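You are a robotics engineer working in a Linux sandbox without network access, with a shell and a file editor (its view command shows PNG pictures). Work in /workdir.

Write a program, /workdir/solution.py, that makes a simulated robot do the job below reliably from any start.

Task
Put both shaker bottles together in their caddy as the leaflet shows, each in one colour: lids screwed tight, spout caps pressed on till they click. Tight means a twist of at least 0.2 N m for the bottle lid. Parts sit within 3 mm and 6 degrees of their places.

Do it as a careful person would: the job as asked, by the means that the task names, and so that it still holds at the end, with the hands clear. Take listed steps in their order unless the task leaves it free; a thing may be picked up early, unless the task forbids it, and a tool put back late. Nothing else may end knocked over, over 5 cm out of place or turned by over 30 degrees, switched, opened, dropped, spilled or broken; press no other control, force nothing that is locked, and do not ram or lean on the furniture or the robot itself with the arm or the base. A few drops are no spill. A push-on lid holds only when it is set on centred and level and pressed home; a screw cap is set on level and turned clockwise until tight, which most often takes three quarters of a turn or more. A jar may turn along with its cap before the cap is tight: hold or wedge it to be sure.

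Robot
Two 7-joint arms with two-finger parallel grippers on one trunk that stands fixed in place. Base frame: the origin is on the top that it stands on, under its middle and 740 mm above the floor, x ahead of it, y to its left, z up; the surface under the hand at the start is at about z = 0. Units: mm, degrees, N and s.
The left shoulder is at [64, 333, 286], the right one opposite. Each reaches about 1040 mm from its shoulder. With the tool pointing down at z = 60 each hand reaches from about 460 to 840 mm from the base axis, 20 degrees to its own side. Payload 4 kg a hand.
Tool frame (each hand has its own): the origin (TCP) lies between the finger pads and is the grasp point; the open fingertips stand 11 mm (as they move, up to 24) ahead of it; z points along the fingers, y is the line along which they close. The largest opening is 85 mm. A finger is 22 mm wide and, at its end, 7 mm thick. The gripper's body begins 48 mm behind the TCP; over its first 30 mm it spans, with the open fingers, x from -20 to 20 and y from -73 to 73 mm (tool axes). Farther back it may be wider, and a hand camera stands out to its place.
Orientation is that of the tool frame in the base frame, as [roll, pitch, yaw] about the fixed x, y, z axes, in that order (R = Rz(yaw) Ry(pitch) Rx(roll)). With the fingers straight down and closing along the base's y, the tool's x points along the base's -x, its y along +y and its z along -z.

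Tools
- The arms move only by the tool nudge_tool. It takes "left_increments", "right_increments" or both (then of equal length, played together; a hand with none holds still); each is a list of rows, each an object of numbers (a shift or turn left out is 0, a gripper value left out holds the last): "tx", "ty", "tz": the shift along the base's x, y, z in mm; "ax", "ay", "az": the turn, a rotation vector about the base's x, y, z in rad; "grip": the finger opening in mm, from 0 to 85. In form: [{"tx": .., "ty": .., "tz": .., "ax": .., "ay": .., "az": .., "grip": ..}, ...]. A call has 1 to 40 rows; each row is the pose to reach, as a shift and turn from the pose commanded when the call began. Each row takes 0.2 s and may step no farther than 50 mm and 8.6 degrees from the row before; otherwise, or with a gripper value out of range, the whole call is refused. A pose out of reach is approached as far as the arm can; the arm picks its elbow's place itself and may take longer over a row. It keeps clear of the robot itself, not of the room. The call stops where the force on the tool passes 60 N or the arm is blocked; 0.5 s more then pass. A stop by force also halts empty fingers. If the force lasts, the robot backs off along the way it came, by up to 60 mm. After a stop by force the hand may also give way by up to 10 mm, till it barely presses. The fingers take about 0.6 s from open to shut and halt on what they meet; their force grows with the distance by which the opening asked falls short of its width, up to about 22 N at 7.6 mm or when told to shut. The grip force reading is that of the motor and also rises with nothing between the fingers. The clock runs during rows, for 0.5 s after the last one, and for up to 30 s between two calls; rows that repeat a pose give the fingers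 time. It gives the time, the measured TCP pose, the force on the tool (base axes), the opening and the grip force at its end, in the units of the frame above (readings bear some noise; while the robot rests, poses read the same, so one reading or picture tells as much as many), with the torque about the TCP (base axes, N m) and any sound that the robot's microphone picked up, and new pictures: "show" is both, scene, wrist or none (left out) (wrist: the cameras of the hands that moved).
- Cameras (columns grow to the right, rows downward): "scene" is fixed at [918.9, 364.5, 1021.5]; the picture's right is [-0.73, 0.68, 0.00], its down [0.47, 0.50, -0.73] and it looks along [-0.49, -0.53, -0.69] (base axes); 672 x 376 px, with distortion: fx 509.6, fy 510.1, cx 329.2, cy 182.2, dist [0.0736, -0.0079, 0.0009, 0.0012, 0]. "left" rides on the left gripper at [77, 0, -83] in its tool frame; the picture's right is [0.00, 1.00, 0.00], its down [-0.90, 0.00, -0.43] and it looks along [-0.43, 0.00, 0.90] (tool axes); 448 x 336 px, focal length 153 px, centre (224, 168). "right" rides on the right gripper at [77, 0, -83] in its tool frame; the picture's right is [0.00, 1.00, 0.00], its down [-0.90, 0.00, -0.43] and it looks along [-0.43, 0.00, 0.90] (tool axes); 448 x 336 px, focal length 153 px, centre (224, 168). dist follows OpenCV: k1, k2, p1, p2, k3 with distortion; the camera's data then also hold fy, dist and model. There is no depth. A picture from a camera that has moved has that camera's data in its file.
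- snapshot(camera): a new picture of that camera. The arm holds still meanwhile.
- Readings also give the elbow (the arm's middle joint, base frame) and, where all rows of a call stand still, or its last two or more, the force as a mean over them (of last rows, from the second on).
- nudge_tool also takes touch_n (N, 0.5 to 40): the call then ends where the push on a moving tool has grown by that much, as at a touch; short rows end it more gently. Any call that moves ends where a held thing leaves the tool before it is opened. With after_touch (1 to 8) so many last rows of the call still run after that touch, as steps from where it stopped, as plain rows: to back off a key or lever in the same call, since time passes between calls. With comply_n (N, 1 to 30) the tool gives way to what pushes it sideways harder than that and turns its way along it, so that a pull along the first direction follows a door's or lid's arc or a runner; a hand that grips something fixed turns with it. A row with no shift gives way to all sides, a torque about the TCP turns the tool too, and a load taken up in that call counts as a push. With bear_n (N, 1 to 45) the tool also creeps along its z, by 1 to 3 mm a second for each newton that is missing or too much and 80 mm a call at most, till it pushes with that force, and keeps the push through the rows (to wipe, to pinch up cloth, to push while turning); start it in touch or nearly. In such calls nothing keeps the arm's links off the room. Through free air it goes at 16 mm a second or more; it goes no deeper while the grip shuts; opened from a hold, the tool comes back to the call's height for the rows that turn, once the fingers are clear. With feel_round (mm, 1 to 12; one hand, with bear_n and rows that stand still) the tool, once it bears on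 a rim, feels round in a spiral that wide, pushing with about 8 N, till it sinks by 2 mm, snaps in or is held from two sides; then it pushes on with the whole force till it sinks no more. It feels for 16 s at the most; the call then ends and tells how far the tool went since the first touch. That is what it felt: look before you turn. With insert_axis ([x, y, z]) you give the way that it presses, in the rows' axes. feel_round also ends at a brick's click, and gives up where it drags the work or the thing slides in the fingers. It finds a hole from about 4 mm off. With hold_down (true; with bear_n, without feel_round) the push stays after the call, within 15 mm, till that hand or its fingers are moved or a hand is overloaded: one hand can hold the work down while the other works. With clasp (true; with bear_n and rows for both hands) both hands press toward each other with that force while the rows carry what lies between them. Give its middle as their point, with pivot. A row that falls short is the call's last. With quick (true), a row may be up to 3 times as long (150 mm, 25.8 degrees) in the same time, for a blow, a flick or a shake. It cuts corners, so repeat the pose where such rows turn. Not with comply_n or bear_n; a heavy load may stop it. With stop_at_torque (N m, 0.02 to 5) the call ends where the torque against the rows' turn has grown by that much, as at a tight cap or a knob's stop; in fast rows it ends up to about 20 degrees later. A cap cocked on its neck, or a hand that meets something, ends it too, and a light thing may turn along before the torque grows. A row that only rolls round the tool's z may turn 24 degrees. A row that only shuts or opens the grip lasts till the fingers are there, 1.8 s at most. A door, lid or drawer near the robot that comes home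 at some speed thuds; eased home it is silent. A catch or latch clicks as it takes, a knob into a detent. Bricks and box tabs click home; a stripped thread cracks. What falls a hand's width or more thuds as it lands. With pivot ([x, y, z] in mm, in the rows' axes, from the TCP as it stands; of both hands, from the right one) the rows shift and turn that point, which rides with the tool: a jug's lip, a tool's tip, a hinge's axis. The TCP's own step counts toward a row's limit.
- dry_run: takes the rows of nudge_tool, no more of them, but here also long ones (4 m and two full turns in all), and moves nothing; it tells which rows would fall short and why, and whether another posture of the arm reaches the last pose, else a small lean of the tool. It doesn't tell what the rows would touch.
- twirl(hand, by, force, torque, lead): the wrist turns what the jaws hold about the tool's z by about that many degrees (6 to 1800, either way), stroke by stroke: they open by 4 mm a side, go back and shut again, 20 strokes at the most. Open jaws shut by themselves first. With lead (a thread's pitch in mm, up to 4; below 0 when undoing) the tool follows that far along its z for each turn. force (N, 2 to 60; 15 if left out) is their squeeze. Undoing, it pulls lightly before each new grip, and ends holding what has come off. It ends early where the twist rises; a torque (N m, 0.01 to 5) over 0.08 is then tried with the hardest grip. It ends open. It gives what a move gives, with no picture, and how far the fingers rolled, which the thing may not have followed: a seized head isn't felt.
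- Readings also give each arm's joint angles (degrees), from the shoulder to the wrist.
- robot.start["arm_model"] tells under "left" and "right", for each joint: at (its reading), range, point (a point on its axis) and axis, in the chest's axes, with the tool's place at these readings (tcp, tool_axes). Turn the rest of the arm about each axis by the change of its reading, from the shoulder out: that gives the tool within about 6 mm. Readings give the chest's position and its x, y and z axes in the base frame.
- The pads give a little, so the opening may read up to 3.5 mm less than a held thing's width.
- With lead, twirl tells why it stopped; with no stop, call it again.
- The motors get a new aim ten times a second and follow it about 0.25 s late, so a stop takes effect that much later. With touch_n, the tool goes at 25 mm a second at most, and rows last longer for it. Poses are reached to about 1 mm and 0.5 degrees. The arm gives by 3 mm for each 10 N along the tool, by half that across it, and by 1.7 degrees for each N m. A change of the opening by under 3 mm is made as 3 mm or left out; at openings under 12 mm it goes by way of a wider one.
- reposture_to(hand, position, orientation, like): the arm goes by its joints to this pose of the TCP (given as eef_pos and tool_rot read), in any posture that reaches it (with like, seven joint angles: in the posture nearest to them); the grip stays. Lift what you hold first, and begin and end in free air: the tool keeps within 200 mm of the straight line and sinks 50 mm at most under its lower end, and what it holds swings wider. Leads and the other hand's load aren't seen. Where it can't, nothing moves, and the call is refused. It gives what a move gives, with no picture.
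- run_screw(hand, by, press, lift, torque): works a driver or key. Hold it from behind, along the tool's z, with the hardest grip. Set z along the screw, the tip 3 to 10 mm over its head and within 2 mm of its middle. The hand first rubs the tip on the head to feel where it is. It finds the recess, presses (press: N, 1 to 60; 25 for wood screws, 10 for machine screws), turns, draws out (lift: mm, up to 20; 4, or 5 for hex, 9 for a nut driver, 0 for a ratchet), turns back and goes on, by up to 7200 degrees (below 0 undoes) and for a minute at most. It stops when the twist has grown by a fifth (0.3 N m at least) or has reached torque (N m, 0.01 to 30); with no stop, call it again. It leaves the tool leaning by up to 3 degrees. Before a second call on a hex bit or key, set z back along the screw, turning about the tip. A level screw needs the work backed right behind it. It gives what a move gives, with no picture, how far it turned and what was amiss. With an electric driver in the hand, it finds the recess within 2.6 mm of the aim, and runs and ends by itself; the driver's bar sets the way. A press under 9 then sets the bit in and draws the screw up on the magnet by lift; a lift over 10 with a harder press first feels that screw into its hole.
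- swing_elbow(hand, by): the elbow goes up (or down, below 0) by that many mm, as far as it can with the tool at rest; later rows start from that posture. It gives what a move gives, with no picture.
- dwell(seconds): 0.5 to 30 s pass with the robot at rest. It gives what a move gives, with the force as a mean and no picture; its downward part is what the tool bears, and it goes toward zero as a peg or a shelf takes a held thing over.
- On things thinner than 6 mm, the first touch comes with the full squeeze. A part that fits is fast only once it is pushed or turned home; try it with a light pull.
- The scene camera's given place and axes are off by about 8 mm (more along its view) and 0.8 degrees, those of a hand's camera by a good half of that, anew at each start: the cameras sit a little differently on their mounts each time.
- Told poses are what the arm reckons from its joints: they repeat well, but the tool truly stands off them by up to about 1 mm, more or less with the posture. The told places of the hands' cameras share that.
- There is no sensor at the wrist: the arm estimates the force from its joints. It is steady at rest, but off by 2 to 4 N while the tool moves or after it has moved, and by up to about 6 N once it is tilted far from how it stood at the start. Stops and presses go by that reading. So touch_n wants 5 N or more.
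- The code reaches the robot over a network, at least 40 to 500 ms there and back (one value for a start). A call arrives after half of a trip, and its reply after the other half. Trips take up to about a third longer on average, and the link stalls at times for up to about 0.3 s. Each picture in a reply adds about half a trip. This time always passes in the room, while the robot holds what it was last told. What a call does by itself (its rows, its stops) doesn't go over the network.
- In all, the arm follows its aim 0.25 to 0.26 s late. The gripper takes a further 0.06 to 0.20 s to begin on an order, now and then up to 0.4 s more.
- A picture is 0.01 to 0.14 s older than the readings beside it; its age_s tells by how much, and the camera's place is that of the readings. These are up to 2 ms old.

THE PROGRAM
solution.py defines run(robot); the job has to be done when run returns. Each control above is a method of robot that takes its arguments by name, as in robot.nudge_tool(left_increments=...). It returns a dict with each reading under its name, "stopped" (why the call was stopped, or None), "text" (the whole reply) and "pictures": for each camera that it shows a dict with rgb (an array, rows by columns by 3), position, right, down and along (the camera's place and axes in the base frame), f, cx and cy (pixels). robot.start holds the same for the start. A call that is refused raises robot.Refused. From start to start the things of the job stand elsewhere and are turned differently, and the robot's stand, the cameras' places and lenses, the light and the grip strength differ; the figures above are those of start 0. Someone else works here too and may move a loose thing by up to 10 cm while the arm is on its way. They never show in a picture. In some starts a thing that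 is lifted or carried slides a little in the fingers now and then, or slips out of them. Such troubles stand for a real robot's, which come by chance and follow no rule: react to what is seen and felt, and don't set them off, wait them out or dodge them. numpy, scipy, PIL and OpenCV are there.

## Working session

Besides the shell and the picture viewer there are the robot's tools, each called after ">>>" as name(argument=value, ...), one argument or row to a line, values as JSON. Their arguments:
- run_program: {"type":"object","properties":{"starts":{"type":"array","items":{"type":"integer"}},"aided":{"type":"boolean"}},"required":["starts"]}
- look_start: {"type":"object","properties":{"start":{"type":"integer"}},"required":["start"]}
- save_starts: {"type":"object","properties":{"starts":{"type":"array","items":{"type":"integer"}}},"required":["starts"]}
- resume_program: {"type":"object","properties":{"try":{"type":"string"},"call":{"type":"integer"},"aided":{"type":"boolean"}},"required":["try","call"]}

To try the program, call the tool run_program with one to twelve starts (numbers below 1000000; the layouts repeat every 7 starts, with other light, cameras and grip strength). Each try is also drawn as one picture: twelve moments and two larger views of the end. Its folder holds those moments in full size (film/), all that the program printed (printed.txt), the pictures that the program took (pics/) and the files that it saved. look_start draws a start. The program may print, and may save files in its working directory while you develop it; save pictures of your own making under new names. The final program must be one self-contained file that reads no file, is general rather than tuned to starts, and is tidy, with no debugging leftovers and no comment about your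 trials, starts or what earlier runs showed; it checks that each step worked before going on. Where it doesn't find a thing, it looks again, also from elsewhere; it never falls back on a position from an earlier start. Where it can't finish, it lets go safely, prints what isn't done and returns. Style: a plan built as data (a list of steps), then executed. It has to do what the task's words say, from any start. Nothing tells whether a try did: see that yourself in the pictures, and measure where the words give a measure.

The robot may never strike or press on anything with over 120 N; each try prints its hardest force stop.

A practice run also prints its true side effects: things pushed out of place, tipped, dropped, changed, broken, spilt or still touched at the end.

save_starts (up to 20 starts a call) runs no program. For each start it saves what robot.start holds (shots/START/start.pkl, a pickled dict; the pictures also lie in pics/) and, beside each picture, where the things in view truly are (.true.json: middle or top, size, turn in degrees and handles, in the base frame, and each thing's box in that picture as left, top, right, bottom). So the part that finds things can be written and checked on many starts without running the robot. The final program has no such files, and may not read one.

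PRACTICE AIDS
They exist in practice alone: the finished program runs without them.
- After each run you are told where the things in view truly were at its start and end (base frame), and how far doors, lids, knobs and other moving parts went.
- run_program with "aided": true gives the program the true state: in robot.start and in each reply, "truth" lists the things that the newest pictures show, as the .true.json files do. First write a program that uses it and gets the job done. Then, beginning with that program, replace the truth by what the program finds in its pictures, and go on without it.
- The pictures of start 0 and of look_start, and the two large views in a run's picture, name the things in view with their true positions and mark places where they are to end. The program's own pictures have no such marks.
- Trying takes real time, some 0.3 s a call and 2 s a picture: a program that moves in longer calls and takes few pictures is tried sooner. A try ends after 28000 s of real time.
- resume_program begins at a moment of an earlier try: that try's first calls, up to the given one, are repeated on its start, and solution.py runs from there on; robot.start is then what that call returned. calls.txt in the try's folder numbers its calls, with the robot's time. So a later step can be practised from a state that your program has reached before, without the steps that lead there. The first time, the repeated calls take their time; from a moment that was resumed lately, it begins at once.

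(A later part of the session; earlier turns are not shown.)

```bash
cd /workdir && cat src/c_sight.py src/d_motion.py
```

```text
# ---------------------------------------------------------------- fitting outlines to pictures

def sample(image, pixels):
    pixels = np.asarray(pixels, np.float32)
    grid = pixels.reshape(len(pixels), -1, 2)
    values = cv2.remap(image, grid, None, cv2.INTER_LINEAR, borderMode=cv2.BORDER_REPLICATE)
    return values.reshape(pixels.shape[:-1] + image.shape[2:])


def ramp(values, low, high):
    return np.clip((values - low) / (high - low), 0, 1)


class View:
    """A picture of a hand's camera; error is that camera's offset, turn and zoom from what is told of it."""

    def __init__(self, picture, error, posture, spheres):
        self.picture, self.error, self.posture = picture, error, posture
        self.axes = np.c_[picture["right"], picture["down"], picture["along"]]
        self.centre, self.focal = np.array([picture["cx"], picture["cy"]]) - 0.5, picture["f"]
        self.rgb = cv2.GaussianBlur(picture["rgb"].astype(np.float32), (0, 0), 0.6)
        red, green, blue = np.log(self.rgb + 12).transpose(2, 0, 1)
        # Wood, shadows and the colour of the light all lie along one warm-to-cool line; the parts lie off it.
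        glare = ramp(self.rgb[..., 0], 235, 255)
        off = green - blue - 1.6 * (red - green) - 0.25 * glare
        vivid = (off - np.median(off) - 0.1).clip(0) / 0.22
        self.tones = {"yellow": vivid * ramp(red - green + 0.06 * glare, -0.02, 0.06),
                      "teal": vivid * ramp(red - blue, 0.5, 0.35), "dark": -green, "grey": blue - red - green}
        self.robot_depth = np.full(red.shape, 1e4, np.float32)
        for *centre, radius in sorted(spheres, key=lambda sphere: -self.distance(sphere[:3])):
            if (centre - self.eye) @ self.axes[:, 2] > radius + 10:
                rim = centre + radius * RING[::4] @ frame_of(unit(centre - self.eye)).T
                self.fill(self.robot_depth, self.project(rim), self.distance(centre) - radius)

    @property
    def eye(self):
        return self.picture["position"] + self.axes @ self.error[:3]

    def distance(self, points):
        return np.linalg.norm(points - self.eye, axis=-1)

    def robot(self, distance):
        """The pixels in which the robot is nearer than this."""
        return np.uint8(self.robot_depth < distance)

    def project(self, points, error=None):
        error = self.error if error is None else error
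        local = ((points - self.picture["position"]) @ self.axes - error[:3]) @ turn(error[3:6], 1)
        return self.centre + self.focal * (1 + error[6] / 100) * local[..., :2] / local[..., 2:].clip(5)

    def on_level(self, pixel, height):
        """The point at this height that the pixel shows."""
        ray = self.axes @ turn(self.error[3:6], 1) @ np.r_[(pixel - self.centre) / self.focal, 1]
        return self.eye + ray * (height - self.eye[2]) / min(ray[2], -1e-3)

    @staticmethod
    def fill(mask, pixels, value=1):
        corners = cv2.convexHull((8 * pixels.clip(-2000, 2000)).astype(np.int32))
        cv2.fillConvexPoly(mask, corners, value, shift=3)

    def silhouette(self, things):
        mask = self.robot(0)
        for thing in things:
            for piece in thing.pieces:
                self.fill(mask, self.project(thing.placed(piece)))
        return mask

    def hue(self, thing, cover):
        """How well the thing's colour fills its outline without reaching beyond it, from 0 to 1."""
        own = self.silhouette([thing])
        within, around = own > cover, cv2.dilate(own, np.ones((9, 9))) > cv2.dilate(own, np.ones((3, 3))) | cover
        if not (thing.colour and within.any() and around.any()):
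            return 1.0
        if thing.kind == "ball":
            # The steel ball has no colour of its own, but a glint that outshines all round it.
            white, rim = self.rgb.min(axis=2) + 12, cv2.dilate(own, np.ones((3, 3))) > own
            return ramp(white[within].max() / np.percentile(white[rim], 90), 1.2, 1.7)
        if thing.plain:
            # A cap is evenly bright, whereas an open spout shows dark.
            evenness = np.divide(*np.percentile(self.rgb[within, 1], [10, 70]))
            return 1.0 if thing.kind == "grid" else ramp(evenness, 0.45, 0.7)
        tone = self.tones[thing.colour].clip(0, 1)
        return ramp(tone[within].mean() - tone[around].mean(), 0.2, 0.6) * self.way_round(thing)

    def way_round(self, part):
        """A bottle or cap has much the same outline either way round, but its open end is dark within the rim."""
        facing, on_end = unit(self.eye - part.middle) @ part.axis, abs(part.axis[2]) > 0.97
        if not (part.disturbed and abs(facing) > 0.45 and (part.kind == "cap" or part.kind == "bottle" and on_end)):
            return 1.0
        end, ring = part.top if facing > 0 else part.foot, part.radius * RING @ part.frame.T
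        rim, within = (sample(self.rgb[..., 1], self.project(end + share * ring)) for share in (0.87, 0.6))
        closed = ramp(np.percentile(within, 20) / (np.median(rim) + 1), *((0.87, 1.01) if on_end else (0.6, 0.76)))
        return 1 - 0.4 * abs(closed - ((facing > 0) == (part.kind == "cap")))

    def inside(self, pixels, margin=3):
        return ((pixels > margin) & (pixels < np.array(self.robot_depth.shape[::-1]) - 1 - margin)).all(axis=-1)

    def outline(self, thing, cover):
        """The visible outline: points on the thing, normals in the picture, which lie on hollows, and its share."""
        facing = not thing.colour or unit(self.eye - thing.top) @ thing.axis > 0.8
        own, found, total = self.silhouette([thing]), [], 0
        hollows = [(ring, True) for ring in thing.hollows if facing]
        for piece, hollow in [(piece, False) for piece in thing.pieces] + hollows:
            pixels = self.project(thing.placed(piece))
            loop = cv2.convexHull(pixels.astype(np.float32), returnPoints=False).ravel()
            sides = pixels[np.roll(loop, -1)] - pixels[loop]
            lengths = np.linalg.norm(sides, axis=1) + 1e-9
            run = np.r_[0, np.cumsum(lengths)]
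            marks = np.linspace(0, run[-1], int(min(run[-1] / 1.5, 120)) + 1, endpoint=False)
            side = np.searchsorted(run, marks, "right") - 1
            share = ((marks - run[side]) / lengths[side])[:, None]
            points = (1 - share) * piece[loop[side]] + share * piece[np.roll(loop, -1)[side]]
            normals = sides[side, ::-1] * [1, -1] / lengths[side, None]
            beside = self.project(thing.placed(points)) + 2 * normals
            outer = (hollow | ~self.inside(beside) | (sample(own, beside) == 0)) & (points[:, 2] > thing.buried)
            free = outer & self.inside(beside) & (sample(cover, beside) == 0)
            found.append((points[free], normals[free], np.full(free.sum(), hollow)))
            total += outer.sum()
        points, normals, hollow = map(np.concatenate, zip(*found))
        return points, normals, hollow, len(points) / max(total, 1)

    def edges(self, thing, cover, reach):
        """Look for the thing's outline within reach pixels of where it is thought to be."""
        points, normals, hollow, share = self.outline(thing, cover)
        if len(points) < 8:
            return Edges(self, thing, points[:0], normals[:0], normals[:0], 1, 0.0)
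        pixels, steps = self.project(thing.placed(points)), np.arange(-2 * reach - 4, 2 * reach + 5) / 2
        across = pixels[:, None] + steps[:, None] * normals[:, None]
        colours = sample(self.rgb, across)
        change = np.linalg.norm(colours[:, 2:] - colours[:, :-2], axis=2)
        tone = sample(self.tones[thing.tone], across).clip(None, 1 if thing.kind == "bottle" else 4)
        strength = np.where(hollow[:, None] | thing.plain,
                            ramp(change / (colours[:, 1:-1].mean(axis=2) + 20), 0.04, 0.22),
                            ramp(tone[:, :-2] - tone[:, 2:], 0.03, 0.4 if thing.colour else 0.15))
        steps, rows = steps[1:-1], np.arange(len(points))
        shifts = np.mgrid[-reach:reach + 0.1:0.5, -reach:reach + 0.1:0.5].reshape(2, -1)
        shifts = shifts[:, np.hypot(*shifts) <= reach]
        support = cv2.blur(strength, (3, 1))[rows[:, None], np.rint(2 * (normals @ shifts - steps[0])).astype(int)]
        expected = normals @ shifts[:, np.argmax(support.mean(axis=0) - 0.002 * np.hypot(*shifts))]
        likely = cv2.blur(strength, (3, 1)) * np.sqrt(change) * np.exp(-(steps - expected[:, None]) ** 2 / 4.5)
        peaks = (change[:, 1:-1] >= change[:, :-2]) & (change[:, 1:-1] > change[:, 2:])
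        best = np.argmax(likely[:, 1:-1] * peaks, axis=1) + 1
        before, at, after = (change[rows, best + offset] for offset in (-1, 0, 1))
        found = steps[best] + 0.25 * (after - before) / np.maximum(2 * at - before - after, 1e-3)
        good = peaks[rows, best - 1] & (likely[rows, best] > 0.5)
        return Edges(self, thing, points[good], normals[good], (pixels + found[:, None] * normals)[good],
                     len(points), share)


@dataclass
class Edges:
    """Outline points of a thing, and where one picture shows them."""
    view: View
    thing: Thing
    points: np.ndarray
    normals: np.ndarray
    pixels: np.ndarray
    sought: int
    share: float

    def misses(self, pose=None, error=None):
        foot, frame = pose or (self.thing.foot, self.thing.frame)
        return ((self.view.project(self.points @ frame.T + foot, error) - self.pixels) * self.normals).sum(axis=1)

    @property
    def quality(self):
        """The share of the outline that the picture shows where it should be."""
        return np.exp(-(self.misses() / 1.2) ** 2).sum() / self.sought


def moved(thing, change):
    """The thing's pose after a shift and a turn about its middle."""
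    spin = turn(change[3:], 1)
    return thing.middle + change[:3] + spin @ (thing.foot - thing.middle), spin @ thing.frame


def solve(misses, size):
    """The change that best removes the misses; each unknown is likely within 1, and stray edges count for little."""
    start, change = misses(np.zeros(size)), np.zeros(size)
    slopes = np.array([100 * (misses(step) - start) for step in np.eye(size) / 100])
    for scale in (3, 2, 1, 0.7, 0.5, 0.5, 0.5):
        weighted = slopes / (1 + ((start + change @ slopes) / scale) ** 2)
        change = np.linalg.solve(weighted @ slopes.T + np.eye(size), -weighted @ start)
    return change


def fit(thing, freedom, reach, *sights):
    """Move the thing onto its outline in each sight, a view and its cover; freedom holds likely changes of its pose."""
    origin = copy(thing)
    for span in (reach, 2, 1):
        found = [view.edges(thing, cover, span) for view, cover in sights]
        change = solve(lambda x: np.concatenate([edges.misses(moved(origin, x @ freedom)) for edges in found]),
                       len(freedom))
        thing.foot, thing.frame = moved(origin, change @ freedom)
    return found[0]


# ---------------------------------------------------------------- moving

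def between(start, end, step):
    """Postures on the straight way of the joints, the last one included."""
    count = int(abs(end.joints - start.joints).max() / step) + 1
    return [start.arm.forward(joints) for joints in np.linspace(start.joints, end.joints, count + 1)[1:-1]] + [end]


def route(here, goal, room, detours=150):
    """Postures that lead clear to the goal: straight up (or else aside), across by the joints, straight down."""
    def lifts(posture, direction=UP, step=25):
        found, least = [], min(room(posture) - 2, 4)
        for lift in range(0, 12 * step, step):
            raised = posture.shifted(lift * direction) if lift else posture
            distance = room(raised)
            if lift and (raised.slack() < min(0, posture.slack()) or distance < least):
                break
            if distance > 5:
                found.append((lift ** 2 + 3000 * max(15 - distance, 0), raised, min(distance - 2, 14)))
        return found

    def clear(start, end, need):
        count = int(abs(end.joints - start.joints).max() / 3) + 2
        steps = np.linspace(start.joints, end.joints, count + 1)[1:-1]
        return all(room(here.arm.forward(joints)) > need for first in (2, 0, 3, 1) for joints in steps[first::4])

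    starts = lifts(here) or [start for aside in RING[::6] for start in lifts(here, aside, 8)]
    ends = sorted(product(starts, lifts(goal)), key=lambda pair: pair[0][0] + pair[1][0])
    for (_, start, first), (_, end, last) in ends:
        if clear(start, end, min(first, last)):
            return [start, end]
    chance = np.random.default_rng(0)
    for _ in range(detours if ends else 0):
        (_, start, first), (_, end, last) = ends[chance.integers(len(ends))]
        share = chance.uniform(0.2, 0.8, 7)
        via = here.arm.forward(share * start.joints + (1 - share) * end.joints + chance.normal(0, 15, 7))
        usable = via.slack() > 0 and via.place[2] < 550 and room(via) > 20
        if usable and clear(start, via, first) and clear(via, end, last):
            return [start, via, end]
    return None


class Hand:
    """One arm and its gripper: readings, straight moves and planned ways."""

    def __init__(self, cell, side):
        self.cell, self.side, self.arm = cell, side, cell.arms[side]
        self.load, self.parked = None, False

    def reading(self, name):
        return np.array(self.cell.state[f"{self.side}_{name}"], float)

    @property
    def place(self):
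        return self.reading("eef_pos")

    @property
    def axes(self):
        return Rotation.from_euler("xyz", self.reading("tool_rot"), degrees=True).as_matrix()

    @property
    def opening(self):
        return float(self.reading("gripper_width"))

    @property
    def posture(self):
        return replace(self.arm.forward(self.reading("joint angles")), place=self.place, axes=self.axes)

    def play(self, poses, grip=None, **options):
        """Play poses as rows; returns why the motion stopped early, or None."""
        self.parked = False
        for first in range(0, len(poses), 40):
            rows = []
            for place, axes in poses[first:first + 40]:
                row = dict(zip(("tx", "ty", "tz", "ax", "ay", "az"),
                               np.r_[place - self.place, rotvec(axes @ self.axes.T)].tolist()))
                rows.append(row if grip is None else dict(row, grip=float(grip)))
            stopped = self.cell.call("nudge_tool", **{f"{self.side}_increments": rows}, **options)
            if self.load and ("left the tool" in (stopped or "") or self.opening < 3):
                part, self.load = self.load[0], None
                part.foot, part.frame, part.disturbed = np.r_[self.place[:2], TRAY_FLOOR], np.eye(3), True
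                raise Trouble(f"the {part} has slipped out of the fingers")
            if stopped:
                return stopped
        return None

    def line(self, *goals, step=25.0, swing=6.0):
        """Poses from here through the goals, each a place and tool axes."""
        poses = [(self.place, self.axes)]
        for place, axes in goals:
            start, frame = poses[-1]
            spin = rotvec(axes @ frame.T)
            count = max(np.linalg.norm(place - start) / step, np.degrees(np.linalg.norm(spin)) / swing)
            for share in np.linspace(0, 1, int(count) + 2)[1:]:
                poses.append((start + share * (place - start), cv2.Rodrigues(share * spin)[0] @ frame))
        return poses[1:]

    def move(self, place, axes=None, step=25.0, grip=None, within=4.0):
        """Go straight through free air and make sure of having arrived."""
        axes = self.axes if axes is None else axes
        for _ in range(3):
            poses = self.line((place, axes), step=step)
            stopped = self.play(poses + poses[-1:], grip)
            if stopped:
                raise Trouble(f"the {self.side} arm was stopped: {stopped}")
            if np.linalg.norm(self.place - place) < within:
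                return
        if np.linalg.norm(self.place - place) > 4:
            raise Trouble(f"the {self.side} arm falls short")

    def feel(self, shift, force=7.0, step=3.0):
        """Go slowly by this shift until something is touched; returns the way that is left."""
        goal, axes = self.place + shift, self.axes
        for _ in range(4):
            before = self.place
            stopped = self.play(self.line((goal, axes), step=step), touch_n=force)
            if not stopped or (self.place - before) @ unit(shift) < 1:
                break
        return (goal - self.place) @ unit(shift)

    def grip(self, opening):
        self.play([(self.place, self.axes)] * 2, float(np.clip(opening, 0, 85)))
        return self.opening

    def release(self, by):
        part, self.load = self.load[0], None
        self.grip(part.width + by)

    def rise(self, by, step=20.0):
        self.move(self.place + by * UP, step=step)

    def spheres(self, posture, opening, sag):
        """The hand and the rims of what it carries, which may hang lower by this share of its height."""
        spheres = [posture.hand(opening)]
        if self.load:
            part, foot, axis = self.load
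            ring = np.array([heading(angle) for angle in range(0, 360, 45)]) @ frame_of(axis).T
            for height in np.linspace(-sag, 1, 3) * part.height:
                points = (foot + height * axis + part.radius * ring) @ posture.axes.T + posture.place
                spheres.append(np.c_[points, np.full(8, 2.0)])
        return np.vstack(spheres)

    def room(self, opening, other=None, without=(), sag=0.0):
        """A function that gives a posture's least distance to the things and the other arm."""
        things = self.cell.world.room([*without, *(self.load or ())[:1]])
        other = other or self.cell.other(self).posture
        others = other.hand(70), other.links()

        def distance(posture):
            hand, links = self.spheres(posture, opening, sag), posture.links()
            return min(things(np.vstack([hand, links[:7]])), apart((hand, links), others))
        return distance

    def travel(self, goal):
        """Go to a posture along a clear way."""
        room = self.room(self.opening, sag=0.2)
        if not (stops := route(self.posture, goal, room)):
            # The arm picks its elbow's place itself, and may have let it sink toward something.
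            self.cell.call("swing_elbow", hand=self.side, by=150)
            if not (stops := route(self.posture, goal, room)):
                raise Trouble(f"no clear way for the {self.side} arm")
        self.follow(stops)
        self.move(goal.place, goal.axes)

    def follow(self, stops):
        if np.linalg.norm(stops[0].place - self.place) > 1:
            self.move(stops[0].place, step=20)
        for start, end in zip(stops, stops[1:]):
            change = abs(end.joints - start.joints)
            if self.load or change.max() < 20:
                goals = [(item.place, item.axes) for item in between(start, end, 4)]
                stopped = self.play(self.line(*goals, step=30, swing=8))
            else:
                hops = between(start, end, 55 * change.max() / max(change[:4].max(), 1))
                stopped = next(filter(None, map(self.reposture, hops)), None)
            if stopped:
                raise Trouble(f"the {self.side} arm was stopped: {stopped}")

    def reposture(self, goal):
        self.parked = False
        orientation = Rotation.from_matrix(goal.axes).as_euler("xyz", degrees=True)
        try:
            return self.cell.call("reposture_to", hand=self.side, position=goal.place.tolist(),
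                                  orientation=orientation.tolist(), like=goal.joints.tolist())
        except self.cell.robot.Refused:
            return self.play(self.line((goal.place, goal.axes)))

    def park(self):
        if not self.parked:
            self.travel(self.cell.rest(self))
            self.parked = True


class Cell:
    """The robot with its latest readings, and what it knows of the table."""

    def __init__(self, robot):
        self.robot, self.state, self.heard = robot, robot.start, ""
        self.arms = {side: Arm(robot.start, side) for side in SIDES}
        self.world = World(self.arms)
        self.hands = [Hand(self, side) for side in SIDES]
        self.world.widen([hand.place for hand in self.hands], 120)
        self.eyes, self.failures, self.chance = Eyes(self), 0, np.random.default_rng(0)

    def call(self, name, **arguments):
        self.state = getattr(self.robot, name)(**arguments)
        self.heard += str(self.state.get("heard") or "")
        return self.state["stopped"]

    def variation(self):
        """A chance cost that makes a new try go another way than those that failed."""
        return self.chance.uniform(0, 4 * self.failures)

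    def other(self, hand):
        return self.hands[hand is self.hands[0]]

    def rest(self, hand):
        """A high posture out of the way: to the arm's own side if the work stands before it."""
        arm, caddy = hand.arm, self.world.caddy
        aside = caddy.foot is not None and np.linalg.norm((caddy.middle - arm.shoulder)[:2]) < 450
        postures = (arm.inverse(np.r_[arm.shoulder[:2], 340] + 380 * heading(yaw), attitude(yaw))
                    for yaw in arm.sign * aside * np.array([-85, -55, -25, 0]))
        return next(posture for posture in postures if self.world.within(posture.hand(85)) > 15)

    def use(self, hand):
        self.other(hand).park()
        return hand
```

```bash
cd /workdir && cat src/c_eyes.py src/dev.py
```

```text
# ---------------------------------------------------------------- finding things

MAP = np.moveaxis(np.mgrid[-350:750:3.0, -1100:1100:3.0, 0:1][..., 0], 0, -1)
CAMERA_ERROR = np.array([2, 2, 3, 0.15, 0.15, 0.15, 0.1])
SEEN, PLAIN_SEEN = 0.33, {"ball": 0.2, "grid": 0.45, "cap": 0.2}


def enough(thing):
    """The least quality of a fit at which the thing counts as seen."""
    return PLAIN_SEEN[thing.kind] if thing.plain else SEEN


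def peaks(scores, spacing, count):
    """The indices of the highest local peaks."""
    found = np.argwhere((scores >= cv2.dilate(scores, np.ones((spacing, spacing)))) & (scores > 0))
    return found[np.argsort(-scores[tuple(found.T)])[:count]]


def posed(thing, middle, frame):
    """A copy of the thing, posed with its middle here."""
    guess = copy(thing)
    guess.frame, guess.foot = frame, middle - thing.height / 2 * frame[:, 2]
    return guess


def holder_guesses(view, thing):
    """Where the rims of a tray or of the caddy match the edges on a map of the table."""
    level = MAP + thing.height * UP
    pixels = view.project(level)
    seen = view.inside(pixels) & (sample(view.robot_depth, pixels) > view.distance(level))
    slopes = np.gradient(cv2.GaussianBlur(sample(view.tones["dark"], pixels), (0, 0), 1.5))
    slopes = [slope * seen / (np.hypot(*slopes) + 0.03) for slope in slopes]
    yaws, scores = range(0, 180, 5), []
    for yaw in yaws:
        shape = np.zeros((121, 121), np.float32)
        for index, piece in enumerate([*thing.pieces, *thing.hollows]):
            view.fill(shape, (piece @ turn(UP, yaw).T)[:, 1::-1] / 3 + 60, 3 if index else 1)
        rims = np.gradient(cv2.GaussianBlur(shape, (0, 0), 1))
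        scores.append(sum(cv2.filter2D(slope, -1, rim) for slope, rim in zip(slopes, rims)))
    for spot in map(tuple, peaks(np.max(scores, axis=0), 15, 3)):
        yaw = yaws[np.argmax([score[spot] for score in scores])]
        for flip in (0, 180) if thing.hollows else (0,):
            yield posed(thing, MAP[spot] + thing.height / 2 * UP, turn(UP, yaw + flip))


def ball_guesses(view, ball, world, cover):
    """Where small bright spots without colour show."""
    white = view.rgb.min(axis=2)
    glints = np.max([cv2.GaussianBlur(white, (0, 0), size) - cv2.GaussianBlur(white, (0, 0), 3 * size)
                     for size in (1.5, 3)], axis=0)
    for pixel in peaks(glints * (cover == 0), 9, 25)[:, ::-1]:
        middle = view.on_level(pixel, world.floor(view.on_level(pixel, ball.radius)) + ball.radius)
        if view.distance(middle) < 600:
            yield posed(ball, middle, np.eye(3))


def part_guesses(view, part, world, cover):
    """Poses in which the part fills a patch of its colour; one that was dropped may lie any way up."""
    def filling(patch, centre, tilt, height, yaw):
        aim = centre
        for _ in range(3):
            level = world.floor(view.on_level(aim, height + TRAY_FLOOR)) + height
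            guess = posed(part, view.on_level(aim, level), turn(UP, yaw) @ turn([0, 1, 0], tilt))
            shown = np.uint8(view.silhouette([guess]) > cover)
            aim = aim + (centre - centroid(shown) if shown.any() else 0)
        return (shown & patch).sum() / (shown | patch).sum(), guess

    patches = cv2.morphologyEx(np.uint8(view.tones[part.colour] > 0.5), cv2.MORPH_CLOSE, np.ones((3, 3))) > cover
    for contour in cv2.findContours(np.uint8(patches), cv2.RETR_EXTERNAL, cv2.CHAIN_APPROX_SIMPLE)[0]:
        patch = np.uint8(cv2.drawContours(0 * cover, [contour], 0, 1, -1) > cover)
        for tilt, height in part.rests() if patch.sum() > 35 else ():
            if tilt == 0 or part.disturbed:
                yaws = range(0, 360, 15 if tilt % 180 else 360)
                fills = [filling(patch, centroid(patch), tilt, height, yaw) for yaw in yaws]
                yield from (guess for share, guess in sorted(fills, key=lambda item: -item[0])[:4] if share > 0.55)


def centroid(mask):
    moments = cv2.moments(mask, True)
    return np.array([moments["m10"], moments["m01"]]) / moments["m00"]


def freedom(thing, shift):
    """How a thing that rests on something may have moved, by about so many millimetres."""
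    rows = np.diag([shift, shift, 0, 0, 0, shift / 2])
    if not thing.colour:
        return rows[[0, 1, 5]]
    if abs(thing.axis[2]) > 0.999 and not thing.disturbed or thing.kind == "ball":
        return rows[:2]
    return np.vstack([rows[:2], np.r_[UP, 0, 0, 0], np.c_[np.zeros((3, 3)), np.diag([1.5, 1.5, 8])]])


class Eyes:
    """Finds the things with the hands' cameras and keeps the world up to date."""

    def __init__(self, cell):
        self.cell, self.world = cell, cell.world
        self.errors = {side: np.zeros(7) for side in SIDES}

    def view(self, hand):
        picture = self.cell.robot.snapshot(camera=hand.side)["pictures"][hand.side]
        spheres = [np.vstack([item.posture.hand(item.opening), item.posture.links()[1:], item.arm.column()])
                   for item in self.cell.hands]
        return View(picture, self.errors[hand.side], hand.posture, np.vstack(spheres))

    def cover(self, view, thing):
        """The pixels in which the thing's outline can't be made out."""
        def hides(part):
            if part.kind == "ball" or part.plain and part.kind == "grid" or part.name == thing.name:
                return False
            if thing.plain and thing.fitted and part.colour == thing.colour:
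                return False
            nearer = view.distance(part.middle) < view.distance(thing.middle)
            return not thing.colour or part.colour == thing.colour or nearer
        parts = [part for part in self.world.things() if part.colour and hides(part)]
        return view.robot(view.distance(thing.middle)) | view.silhouette(parts)

    def match(self, view, thing, shift, rows=None):
        """Fit the thing to the picture; returns how well it shows there, and how much of it can."""
        cover, reach = self.cover(view, thing), np.clip(1.5 * shift * view.focal / view.distance(thing.middle), 2, 16)
        edges = fit(thing, freedom(thing, shift) if rows is None else rows, int(reach), (view, cover))
        return edges.quality * view.hue(thing, cover), edges.share

    def guesses(self, view, thing, sought):
        if not thing.colour:
            return holder_guesses(view, thing)
        known = [part for part in self.world.things() if part.colour and part not in sought]
        cover = view.robot(view.eye[2]) | view.silhouette(known)
        return (ball_guesses if thing.kind == "ball" else part_guesses)(view, thing, self.world, cover)

    def likelihood(self, thing, guess, doubt):
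        """Parts start out on the trays, and things mostly stay near to where they were."""
        if thing.foot is not None:
            return 1 - doubt * ramp(np.linalg.norm((guess.foot - thing.foot)[:2]), 150, 400)
        return 1.0 if not thing.colour or self.world.floor(guess.middle) else 0.5

    def find(self, things, views, doubt=0.65):
        """Place those of the things that the pictures agree on; returns the others."""
        rated, missing = [], list(things)
        for thing, view in product(things, views):
            for guess in self.guesses(view, thing, things):
                quality, share = self.match(view, guess, 8)
                if quality > enough(thing) and share > 0.5:
                    others = [self.match(other, copy(guess), 8) for other in views if other is not view]
                    qualities, shares = np.array([(quality, share), *others]).T
                    score = qualities @ shares ** 2 / (shares @ shares + 0.2)
                    rated.append((score * self.likelihood(thing, guess, doubt), thing, guess))
        for score, thing, guess in sorted(rated, key=lambda item: -item[0]):
            rivals = [other for other in self.world.things()
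                      if other not in missing and bool(other.colour) == bool(thing.colour)]
            spacing = min([np.linalg.norm(other.middle - guess.middle) for other in rivals], default=np.inf)
            if thing in missing and score > enough(thing) and spacing > (25 if thing.colour else 110):
                note("found", thing, round(score, 2), guess.foot, guess.axis)
                thing.foot, thing.frame = guess.foot, guess.frame
                missing.remove(thing)
        return missing

    def align(self, side, views):
        """Find roughly how the camera is shifted on the hand from how its fingertips show."""
        rated = [(0.6, np.zeros(3))]
        for view, depth in product(views[:4], range(-24, 25, 6)):
            tips = Fingertips(view.posture)
            tips.foot = tips.foot + depth * view.axes[:, 2]
            quality = fit(tips, 5 * np.eye(6)[:3], 14, (view, view.robot(0))).quality
            rated.append((quality, (view.posture.place - tips.foot) @ view.axes))
        self.errors[side][:3] += max(rated, key=lambda item: item[0])[1]
        note("aligned", side, self.errors[side].round(1).tolist(), round(max(item[0] for item in rated), 2))

    def calibrate(self, side, views):
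        """Find the camera's true place on the hand from its fingertips and from near views of the same things."""
        def poses(x):
            changes = x[7:].reshape(-1, 3) @ np.diag([10, 10, 0, 0, 0, 1])[[0, 1, 5]]
            return [moved(thing, change) for (thing, _), change in zip(groups, changes)]

        def misses(x):
            error = rough + x[:7] * CAMERA_ERROR
            seen = [edges.misses(pose, error) * (0.3 if thing.kind == "bottle" else 1)
                    for pose, (thing, found) in zip(poses(x), groups) for edges in found]
            return np.concatenate(seen + 3 * [edges.misses(None, error) for edges in tips])

        self.align(side, views)
        rough = self.errors[side].copy()
        for reach in (10, 2, 1):
            tips = [fit(Fingertips(view.posture), reach * np.eye(6)[:3], reach + 1, (view, view.robot(0)))
                    for view in views]
            tips = [replace(edges, thing=Fingertips(edges.view.posture)) for edges in tips if edges.quality > 0.6]
            groups = []
            for thing in self.world.things():
                near = [view for view in views if view.distance(thing.middle) < 400 and not thing.plain]
                found = [fit(copy(thing), freedom(thing, reach), reach, (view, self.cover(view, thing)))
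                         for view in near]
                if found := [edges for edges in found if edges.quality > 0.5 and edges.share > 0.5]:
                    groups.append((thing, found))
            if not (tips or groups):
                raise Trouble(f"the {side} camera shows nothing to go by")
            change = solve(misses, 7 + 3 * len(groups))
            self.errors[side][:] = rough + change[:7] * CAMERA_ERROR
            for (thing, _), pose in zip(groups, poses(change)):
                thing.foot, thing.frame = pose
        note("calibrated", side, self.errors[side].round(2).tolist(), len(tips), len(groups), np.median(abs(misses(change))).round(2))

    def views_from(self, hand, place, offset, yaws):
        """Pictures with the tool at an offset from the place toward each yaw, where there is room for the hand."""
        for yaw in yaws:
            goal = hand.arm.inverse(place + offset * heading(yaw), attitude(yaw))
            if goal.slack() > 3 and hand.room(85, self.cell.rest(self.cell.other(hand)))(goal) > 15:
                self.cell.use(hand).travel(goal)
                yield self.view(hand)

    def views_of(self, hand, spot, height=260, rolls=(-45, 45)):
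        """Pictures from above the spot."""
        return self.views_from(hand, np.r_[spot[:2], height], -25, hand.arm.outward(spot) + np.array(rolls))

    def views_round(self, hand, swings=(65, 0, -65)):
        """Pictures from high up, with the arm swung toward the other one by these angles."""
        yaws = hand.arm.sign * (np.array(swings) + self.cell.variation())
        return self.views_from(hand, np.r_[hand.arm.shoulder[:2], 330], 350, yaws)

    def survey(self):
        """Find all things, and calibrate both cameras on them."""
        world, views = self.world, []
        balls = [part for part in world.parts.values() if part.kind == "ball"]
        groups = [world.trays, [world.caddy], [part for part in world.parts.values() if part not in balls]]
        for hand in self.cell.hands:
            hand.rise(max(340 - hand.place[2], 1))
            hand.grip(85)
        for hand in self.cell.hands[::-1]:
            if any(groups) or self.cell.failures:
                views += (far := list(self.views_round(hand, (65, 0))))
                self.align(hand.side, far)
                self.find(groups[0], views)
                world.widen([tray.foot for tray in world.trays if tray.foot is not None], 300)
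                views += self.views_round(hand, (-65,))
                groups = [self.find(group, views) for group in groups]
        for hand in self.cell.hands:
            spots = [thing.middle for thing in world.things() if not thing.colour]
            near = [view for spot in spots for view in self.views_of(hand, spot, 170, (-60, 60, 0))]
            self.calibrate(hand.side, near or [self.view(hand)])
            views += near
        if missing := [thing for group in (*groups, balls) for thing in self.find(group, views)]:
            raise Trouble("not found: " + ", ".join(map(str, missing)))
        for part in world.parts.values():
            part.foot[2] = world.floor(part.foot)

    def search(self, thing):
        """Look for a thing that is not where it was, first from nearby and then from all round."""
        hands = sorted((hand for hand in self.cell.hands if not hand.load),
                       key=lambda hand: np.linalg.norm(hand.place - thing.middle))
        tours = [self.views_of(hand, thing.middle) for hand in hands] + list(map(self.views_round, hands))
        thing.disturbed = bool(thing.colour)
        taken = []
        for views in map(list, tours):
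            taken.append(views)
            for view in views:
                self.review(view, [thing])
            if self.recover(thing, views, 0.65):
                return True
        # Only now is it likely to have rolled far away.
        return not thing.plain and any(self.recover(thing, views, 0.35) for views in taken)

    def recover(self, thing, views, doubt):
        """Place a lost thing if these pictures show it."""
        if self.find([thing], views, doubt):
            return False
        if thing.colour:
            self.settle(thing, views)
        return True

    def settle(self, part, views):
        """Tell whether a part that was found anew rests on another thing, or stands plumb on the floor."""
        def quality(guess):
            return np.mean([view.edges(guess, cover, 1).quality for view, cover in sights])

        raised, sights = copy(part), [(view, self.cover(view, part)) for view in views]
        for reach in (5, 3, 2):
            fit(raised, np.diag([5, 5, 10, 6, 6, 6]), reach, *sights)
        middle = np.r_[part.middle[:2], self.world.floor(part.middle) + part.height / 2]
        if raised.middle[2] > part.middle[2] + 7 and quality(raised) > quality(part) + 0.1:
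            part.foot, part.frame = raised.foot, raised.frame
        elif abs(part.axis[2]) > 0.996 and abs(part.middle[2] - middle[2]) < 2.5:
            plumb = posed(part, middle, turn([1, 0, 0], 0 if part.upright else 180))
            part.foot, part.frame, part.disturbed = plumb.foot, plumb.frame, False

    def review(self, view, apart_from):
        """Find anew the loose things that the picture should show well and does not."""
        moved_away = []
        for thing in self.world.things():
            loaded = thing is self.world.caddy and any(map(self.world.stack, BOTTLE_RADIUS))
            held = any(hand.load and hand.load[0] is thing for hand in self.cell.hands)
            if not (thing in apart_from or thing.fitted or loaded or held) and view.distance(thing.middle) < 330:
                guess = copy(thing)
                quality, share = self.match(view, guess, 5)
                if share > 0.8 and quality < enough(thing):
                    note("doubt", thing, round(quality, 2), round(share, 2))
                    moved_away.append(thing)
                elif share > 0.8 and np.linalg.norm(guess.foot - thing.foot) > 4:
                    thing.foot, thing.frame = guess.foot, guess.frame
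        self.find(moved_away, [view])

    def look(self, hand, thing, view):
        """Measure the thing, and what the hand holds, in the hand's picture; tells whether the thing shows."""
        if hand.load:
            self.measure_load(hand, view)
        guess, turned = copy(thing), posed(thing, thing.middle, thing.frame * [1, -1, -1])
        quality, _ = self.match(view, guess, 4)
        if thing.disturbed and (rival := self.match(view, turned, 4)[0]) > quality + 0.09:
            quality, guess = rival, turned
        note("look", thing, round(quality, 2), round(_, 2), guess.foot - thing.foot)
        self.review(view, [thing])
        if quality < enough(thing):
            return not thing.fitted and not self.find([thing], [view])
        if not thing.fitted:
            thing.foot, thing.frame = guess.foot, guess.frame
        elif not thing.plain:
            shift = guess.foot - thing.foot
            for part in self.world.stack(thing.colour):
                part.foot = part.foot + shift
        return True

    def measure_load(self, hand, view):
        """See how the held part lies in the fingers; it may have slid down or swung."""
        part, foot, axis = hand.load
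        part.foot, part.frame = hand.place + hand.axes @ foot, frame_of(hand.axes @ axis)
        across, jaws = unit(np.cross(hand.axes[:, 1], UP)), hand.axes[:, 1]
        fits = []
        for slide, swing in ((0.4, 0.3), (5, {"bottle": 3, "grid": 2}.get(part.kind, 0.7))):
            rows = np.array([np.r_[across, 0, 0, 0], np.r_[0.7 * jaws, 0, 0, 0],
                             np.r_[slide * UP, 0, 0, 0], np.r_[0, 0, 0, swing * jaws]])
            for drop in np.arange(0, part.height / 2.5 + 2, 8) if slide > 1 else (0,):
                guess = posed(part, part.middle - drop * UP, part.frame)
                fits.append((self.match(view, guess, slide + 2, rows)[0], guess))
        note("load", part, [(round(q, 2), (hand.axes.T @ (g.foot - part.foot)).round(1).tolist(), round(np.degrees(np.cross(part.axis, g.axis) @ jaws), 1)) for q, g in fits])
        quality, guess = max([(fits[0][0] + 0.15, fits[0][1]), *fits[1:]], key=lambda item: item[0])
        if quality > SEEN:
            part.foot, part.frame = guess.foot, guess.frame
            hand.load = part, hand.axes.T @ (part.foot - hand.place), hand.axes.T @ part.axis
        elif not part.plain:
            raise Trouble(f"the {part} lies askew in the fingers")

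    def height(self, hand, part):
        """The height of the part's foot as this hand's camera sees it from the side, or None."""
        guess = copy(part)
        quality, _ = self.match(self.view(hand), guess, 4, np.diag([1.5, 1.5, 4, 0, 0, 0])[:3])
        note("height", round(quality, 2), round(_, 2), guess.foot.round(2).tolist())
        return guess.foot[2] if quality > SEEN else None


import pickle, time, io, zlib, base64, traceback
np.set_printoptions(precision=1, suppress=True, linewidth=200)
_log = open('log.txt', 'w'); _shots = []; _t0 = time.time()
def note(*a): print('%6.1f' % _cell[0].state['t'] if _cell else '', '#%d' % _n[0], *a, file=_log, flush=True)
_cell = []; _n = [0]; _truth = [None]
_NAMES = {'bottle': 'shaker bottle', 'ball': 'mixing ball', 'grid': 'strainer grid', 'lid': 'bottle lid', 'cap': 'spout cap', 'caddy': 'bottle caddy'}
def _versus(thing):
    ts = [t for t in _truth[0] or [] if 'size' in t and t['name'] == _NAMES.get(thing.kind)]
    if not ts: return ''
    t = min(ts, key=lambda t: np.linalg.norm(t['centre'] - thing.middle))
    return '%s err %s tilt %s/%.1f' % (thing, (thing.middle - t['centre']).round(1), t['tilt'] if thing.kind != 'ball' else '', np.degrees(np.arccos(np.clip(thing.axis[2], -1, 1)))) + (' yaw %.1f' % wrap(thing.yaw - t['yaw']) if thing.kind == 'caddy' else '')
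class _Robot:
    def __init__(self, robot): self._r = robot
    def __getattr__(self, n): return getattr(self._r, n)
    def snapshot(self, camera):
        r = self._r.snapshot(camera=camera); cell = _cell[0]; _n[0] += 1; _truth[0] = r.get('truth')
        hands = {h.side: dict(place=h.place, axes=h.axes, opening=h.opening, joints=h.reading('joint angles'), load=h.load and (h.load[0].kind, h.load[0].colour, h.load[1], h.load[2])) for h in cell.hands}
        P = dict(r['pictures'][camera]); P['rgb'] = cv2.imencode('.png', P['rgb'])[1]
        world = {t.name: (t.foot.copy(), t.frame.copy(), t.fitted, t.disturbed) for t in cell.world.things()}
        _shots.append(dict(side=camera, tag=[f.name for f in traceback.extract_stack()[-5:-2]], picture=P, truth=r.get('truth'), hands=hands, t=cell.state['t'], call=_n[0], world=world, errors={k: v.copy() for k, v in cell.eyes.errors.items()}))
        if r.get('heard'): note('HEARD in snapshot', r.get('heard'))
        return r
def dump():
    pickle.dump(_shots, open('shots.pkl', 'wb')); note('real time', round(time.time()-_t0), 'cpu', round(time.process_time()))
_call = Cell.call
def _logged(self, name, **k):
    s = _call(self, name, **k); _n[0] += 1
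    side = k.get('hand') or ('left' if 'left_increments' in k else 'right'); L = self.state
    opts = {a: b for a, b in k.items() if a in ('touch_n', 'bear_n', 'stop_at_torque', 'feel_round')}
    extra = [l for l in L['text'].split('\n') if l and not l.startswith(('left_', 'right_', 'left joints', 'right joints', 'chest', 't:', 'stopped in'))]
    note('   .', name[:3], side[0], len(k.get(side+'_increments', [])), L[side+'_eef_pos'], np.round(yaw_and_tilt(Rotation.from_euler('xyz', L[side+'_tool_rot'], degrees=True).as_matrix())), 'F', L[side+'_contact_force'], 'w', L[side+'_gripper_width'], 'q', np.round(L[side+'_joint angles']).astype(int), opts or '', (s or '')[:110], str(extra)[:200] if extra else '')
    return s
Cell.call = _logged
_look, _height = Eyes.look, Eyes.height
def _looked(self, hand, thing, view):
    r = _look(self, hand, thing, view)
    note('LOOK', r, _versus(thing), '| HELD ' + _versus(hand.load[0]) if hand.load else '')
    return r
def _heighted(self, hand, part):
    r = _height(self, hand, part)
    ts = [t for t in _truth[0] or [] if t['name'] == 'bottle lid' and np.linalg.norm(t['centre'] - part.middle) < 30]
    if ts: note('TRUE lid', round(ts[0]['centre'][2] - part.height / 2, 2), 'yaw', ts[0]['yaw'], 'tilt', ts[0]['tilt'])
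    return r
_search = Eyes.search
def _searched(self, thing):
    r = _search(self, thing); note('SEARCH', r, _versus(thing), thing.foot, thing.axis.round(2).tolist(), thing.disturbed)
    return r
Eyes.look, Eyes.height, Eyes.search = _looked, _heighted, _searched

RESUME = None; SPOIL = {}; SKIP = (); DROP = ()
_follow = Hand.follow; _dropped = set()
def _dropping(self, stops):
    part = self.load and self.load[0]
    if part and part.kind in DROP and part.name not in _dropped and part.upright:
        _dropped.add(part.name)
        share = np.random.default_rng(int(self.cell.state['t'] * 10)).uniform(0, 1)
        if np.linalg.norm(stops[0].place - self.place) > 1: self.move(stops[0].place, step=20)
        goals = [(i.place, i.axes) for a, b in zip(stops, stops[1:]) for i in between(a, b, 4)]
        self.play(self.line(*goals[:max(int(share * len(goals)), 1)], step=30, swing=8))
        note('DROP', part, round(share, 2), self.place); self.grip(part.width + 15); self.grip(0)
    _follow(self, stops)
Hand.follow = _dropping
_ORDER = [(k, c) for k in ('bottle', 'ball', 'grid', 'lid', 'cap') for c in BOTTLE_RADIUS]
def checkpoint(cell, skill, parts):
    index = 1 + _ORDER.index((parts[0].kind, parts[0].colour)) if parts else 0 if skill is survey else 11
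    note('STEP', index, skill.__name__, *parts)
    if cell.failures: return
    class P(pickle.Pickler):
        def persistent_id(self, o):
            if o is cell.robot: return 'robot'
            if o is cell.state: return 'state'
            if isinstance(o, type) and globals().get(o.__name__) is o and o.__module__ == __name__: return o.__name__
    f = io.BytesIO(); P(f).dump((cell, index, _n[0])); open('step%02d.bin' % index, 'wb').write(f.getvalue())
    if index in SPOIL: _spoil(cell, parts[0], *SPOIL.pop(index))
def _spoil(cell, part, t1, t2):
    global grasps, resting_tilts
    keep = grasps, resting_tilts
    grasps = lambda cell, part: [(w[0] + abs(t - t1), h, w[2], w[3]) for h in cell.hands for t in (t1, t1 * 0.7, t1 * 0.4, 0) for w in stances(h, partial(grasp_place, part, part.foot), t, openings_for(part), 110, [part])]
    resting_tilts = lambda part, axis: [t2, t2 * 0.85, t2 * 0.7, t2 * 0.5]
    try:
        note('SPOIL', part); set_down(cell, fetch(cell, part)); note('SPOILT')
    finally: grasps, resting_tilts = keep
def begin(robot):
    if RESUME is None: return Cell(robot), 0
    class U(pickle.Unpickler):
        def persistent_load(self, n): return robot if n == 'robot' else robot.start if n == 'state' else globals()[n]
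    cell, index, _n[0] = U(io.BytesIO(zlib.decompress(base64.b64decode(RESUME)))).load()
    return cell, index
def run(robot):
    cell, first = begin(_Robot(robot)); _cell[:] = [cell]
    try:
        for index, (name, skill, kind) in enumerate(PLAN):
            if index < (first + 1) // 2 or kind in SKIP: continue
            if 'finish' in SKIP and kind: skill = install
            if carry_out(cell, skill, kind):
                print('NOT DONE', name); note('NOT DONE'); break
        else: print('DONE')
    except Exception:
        note(traceback.format_exc()); print(traceback.format_exc())
    finally:
        dump()
```

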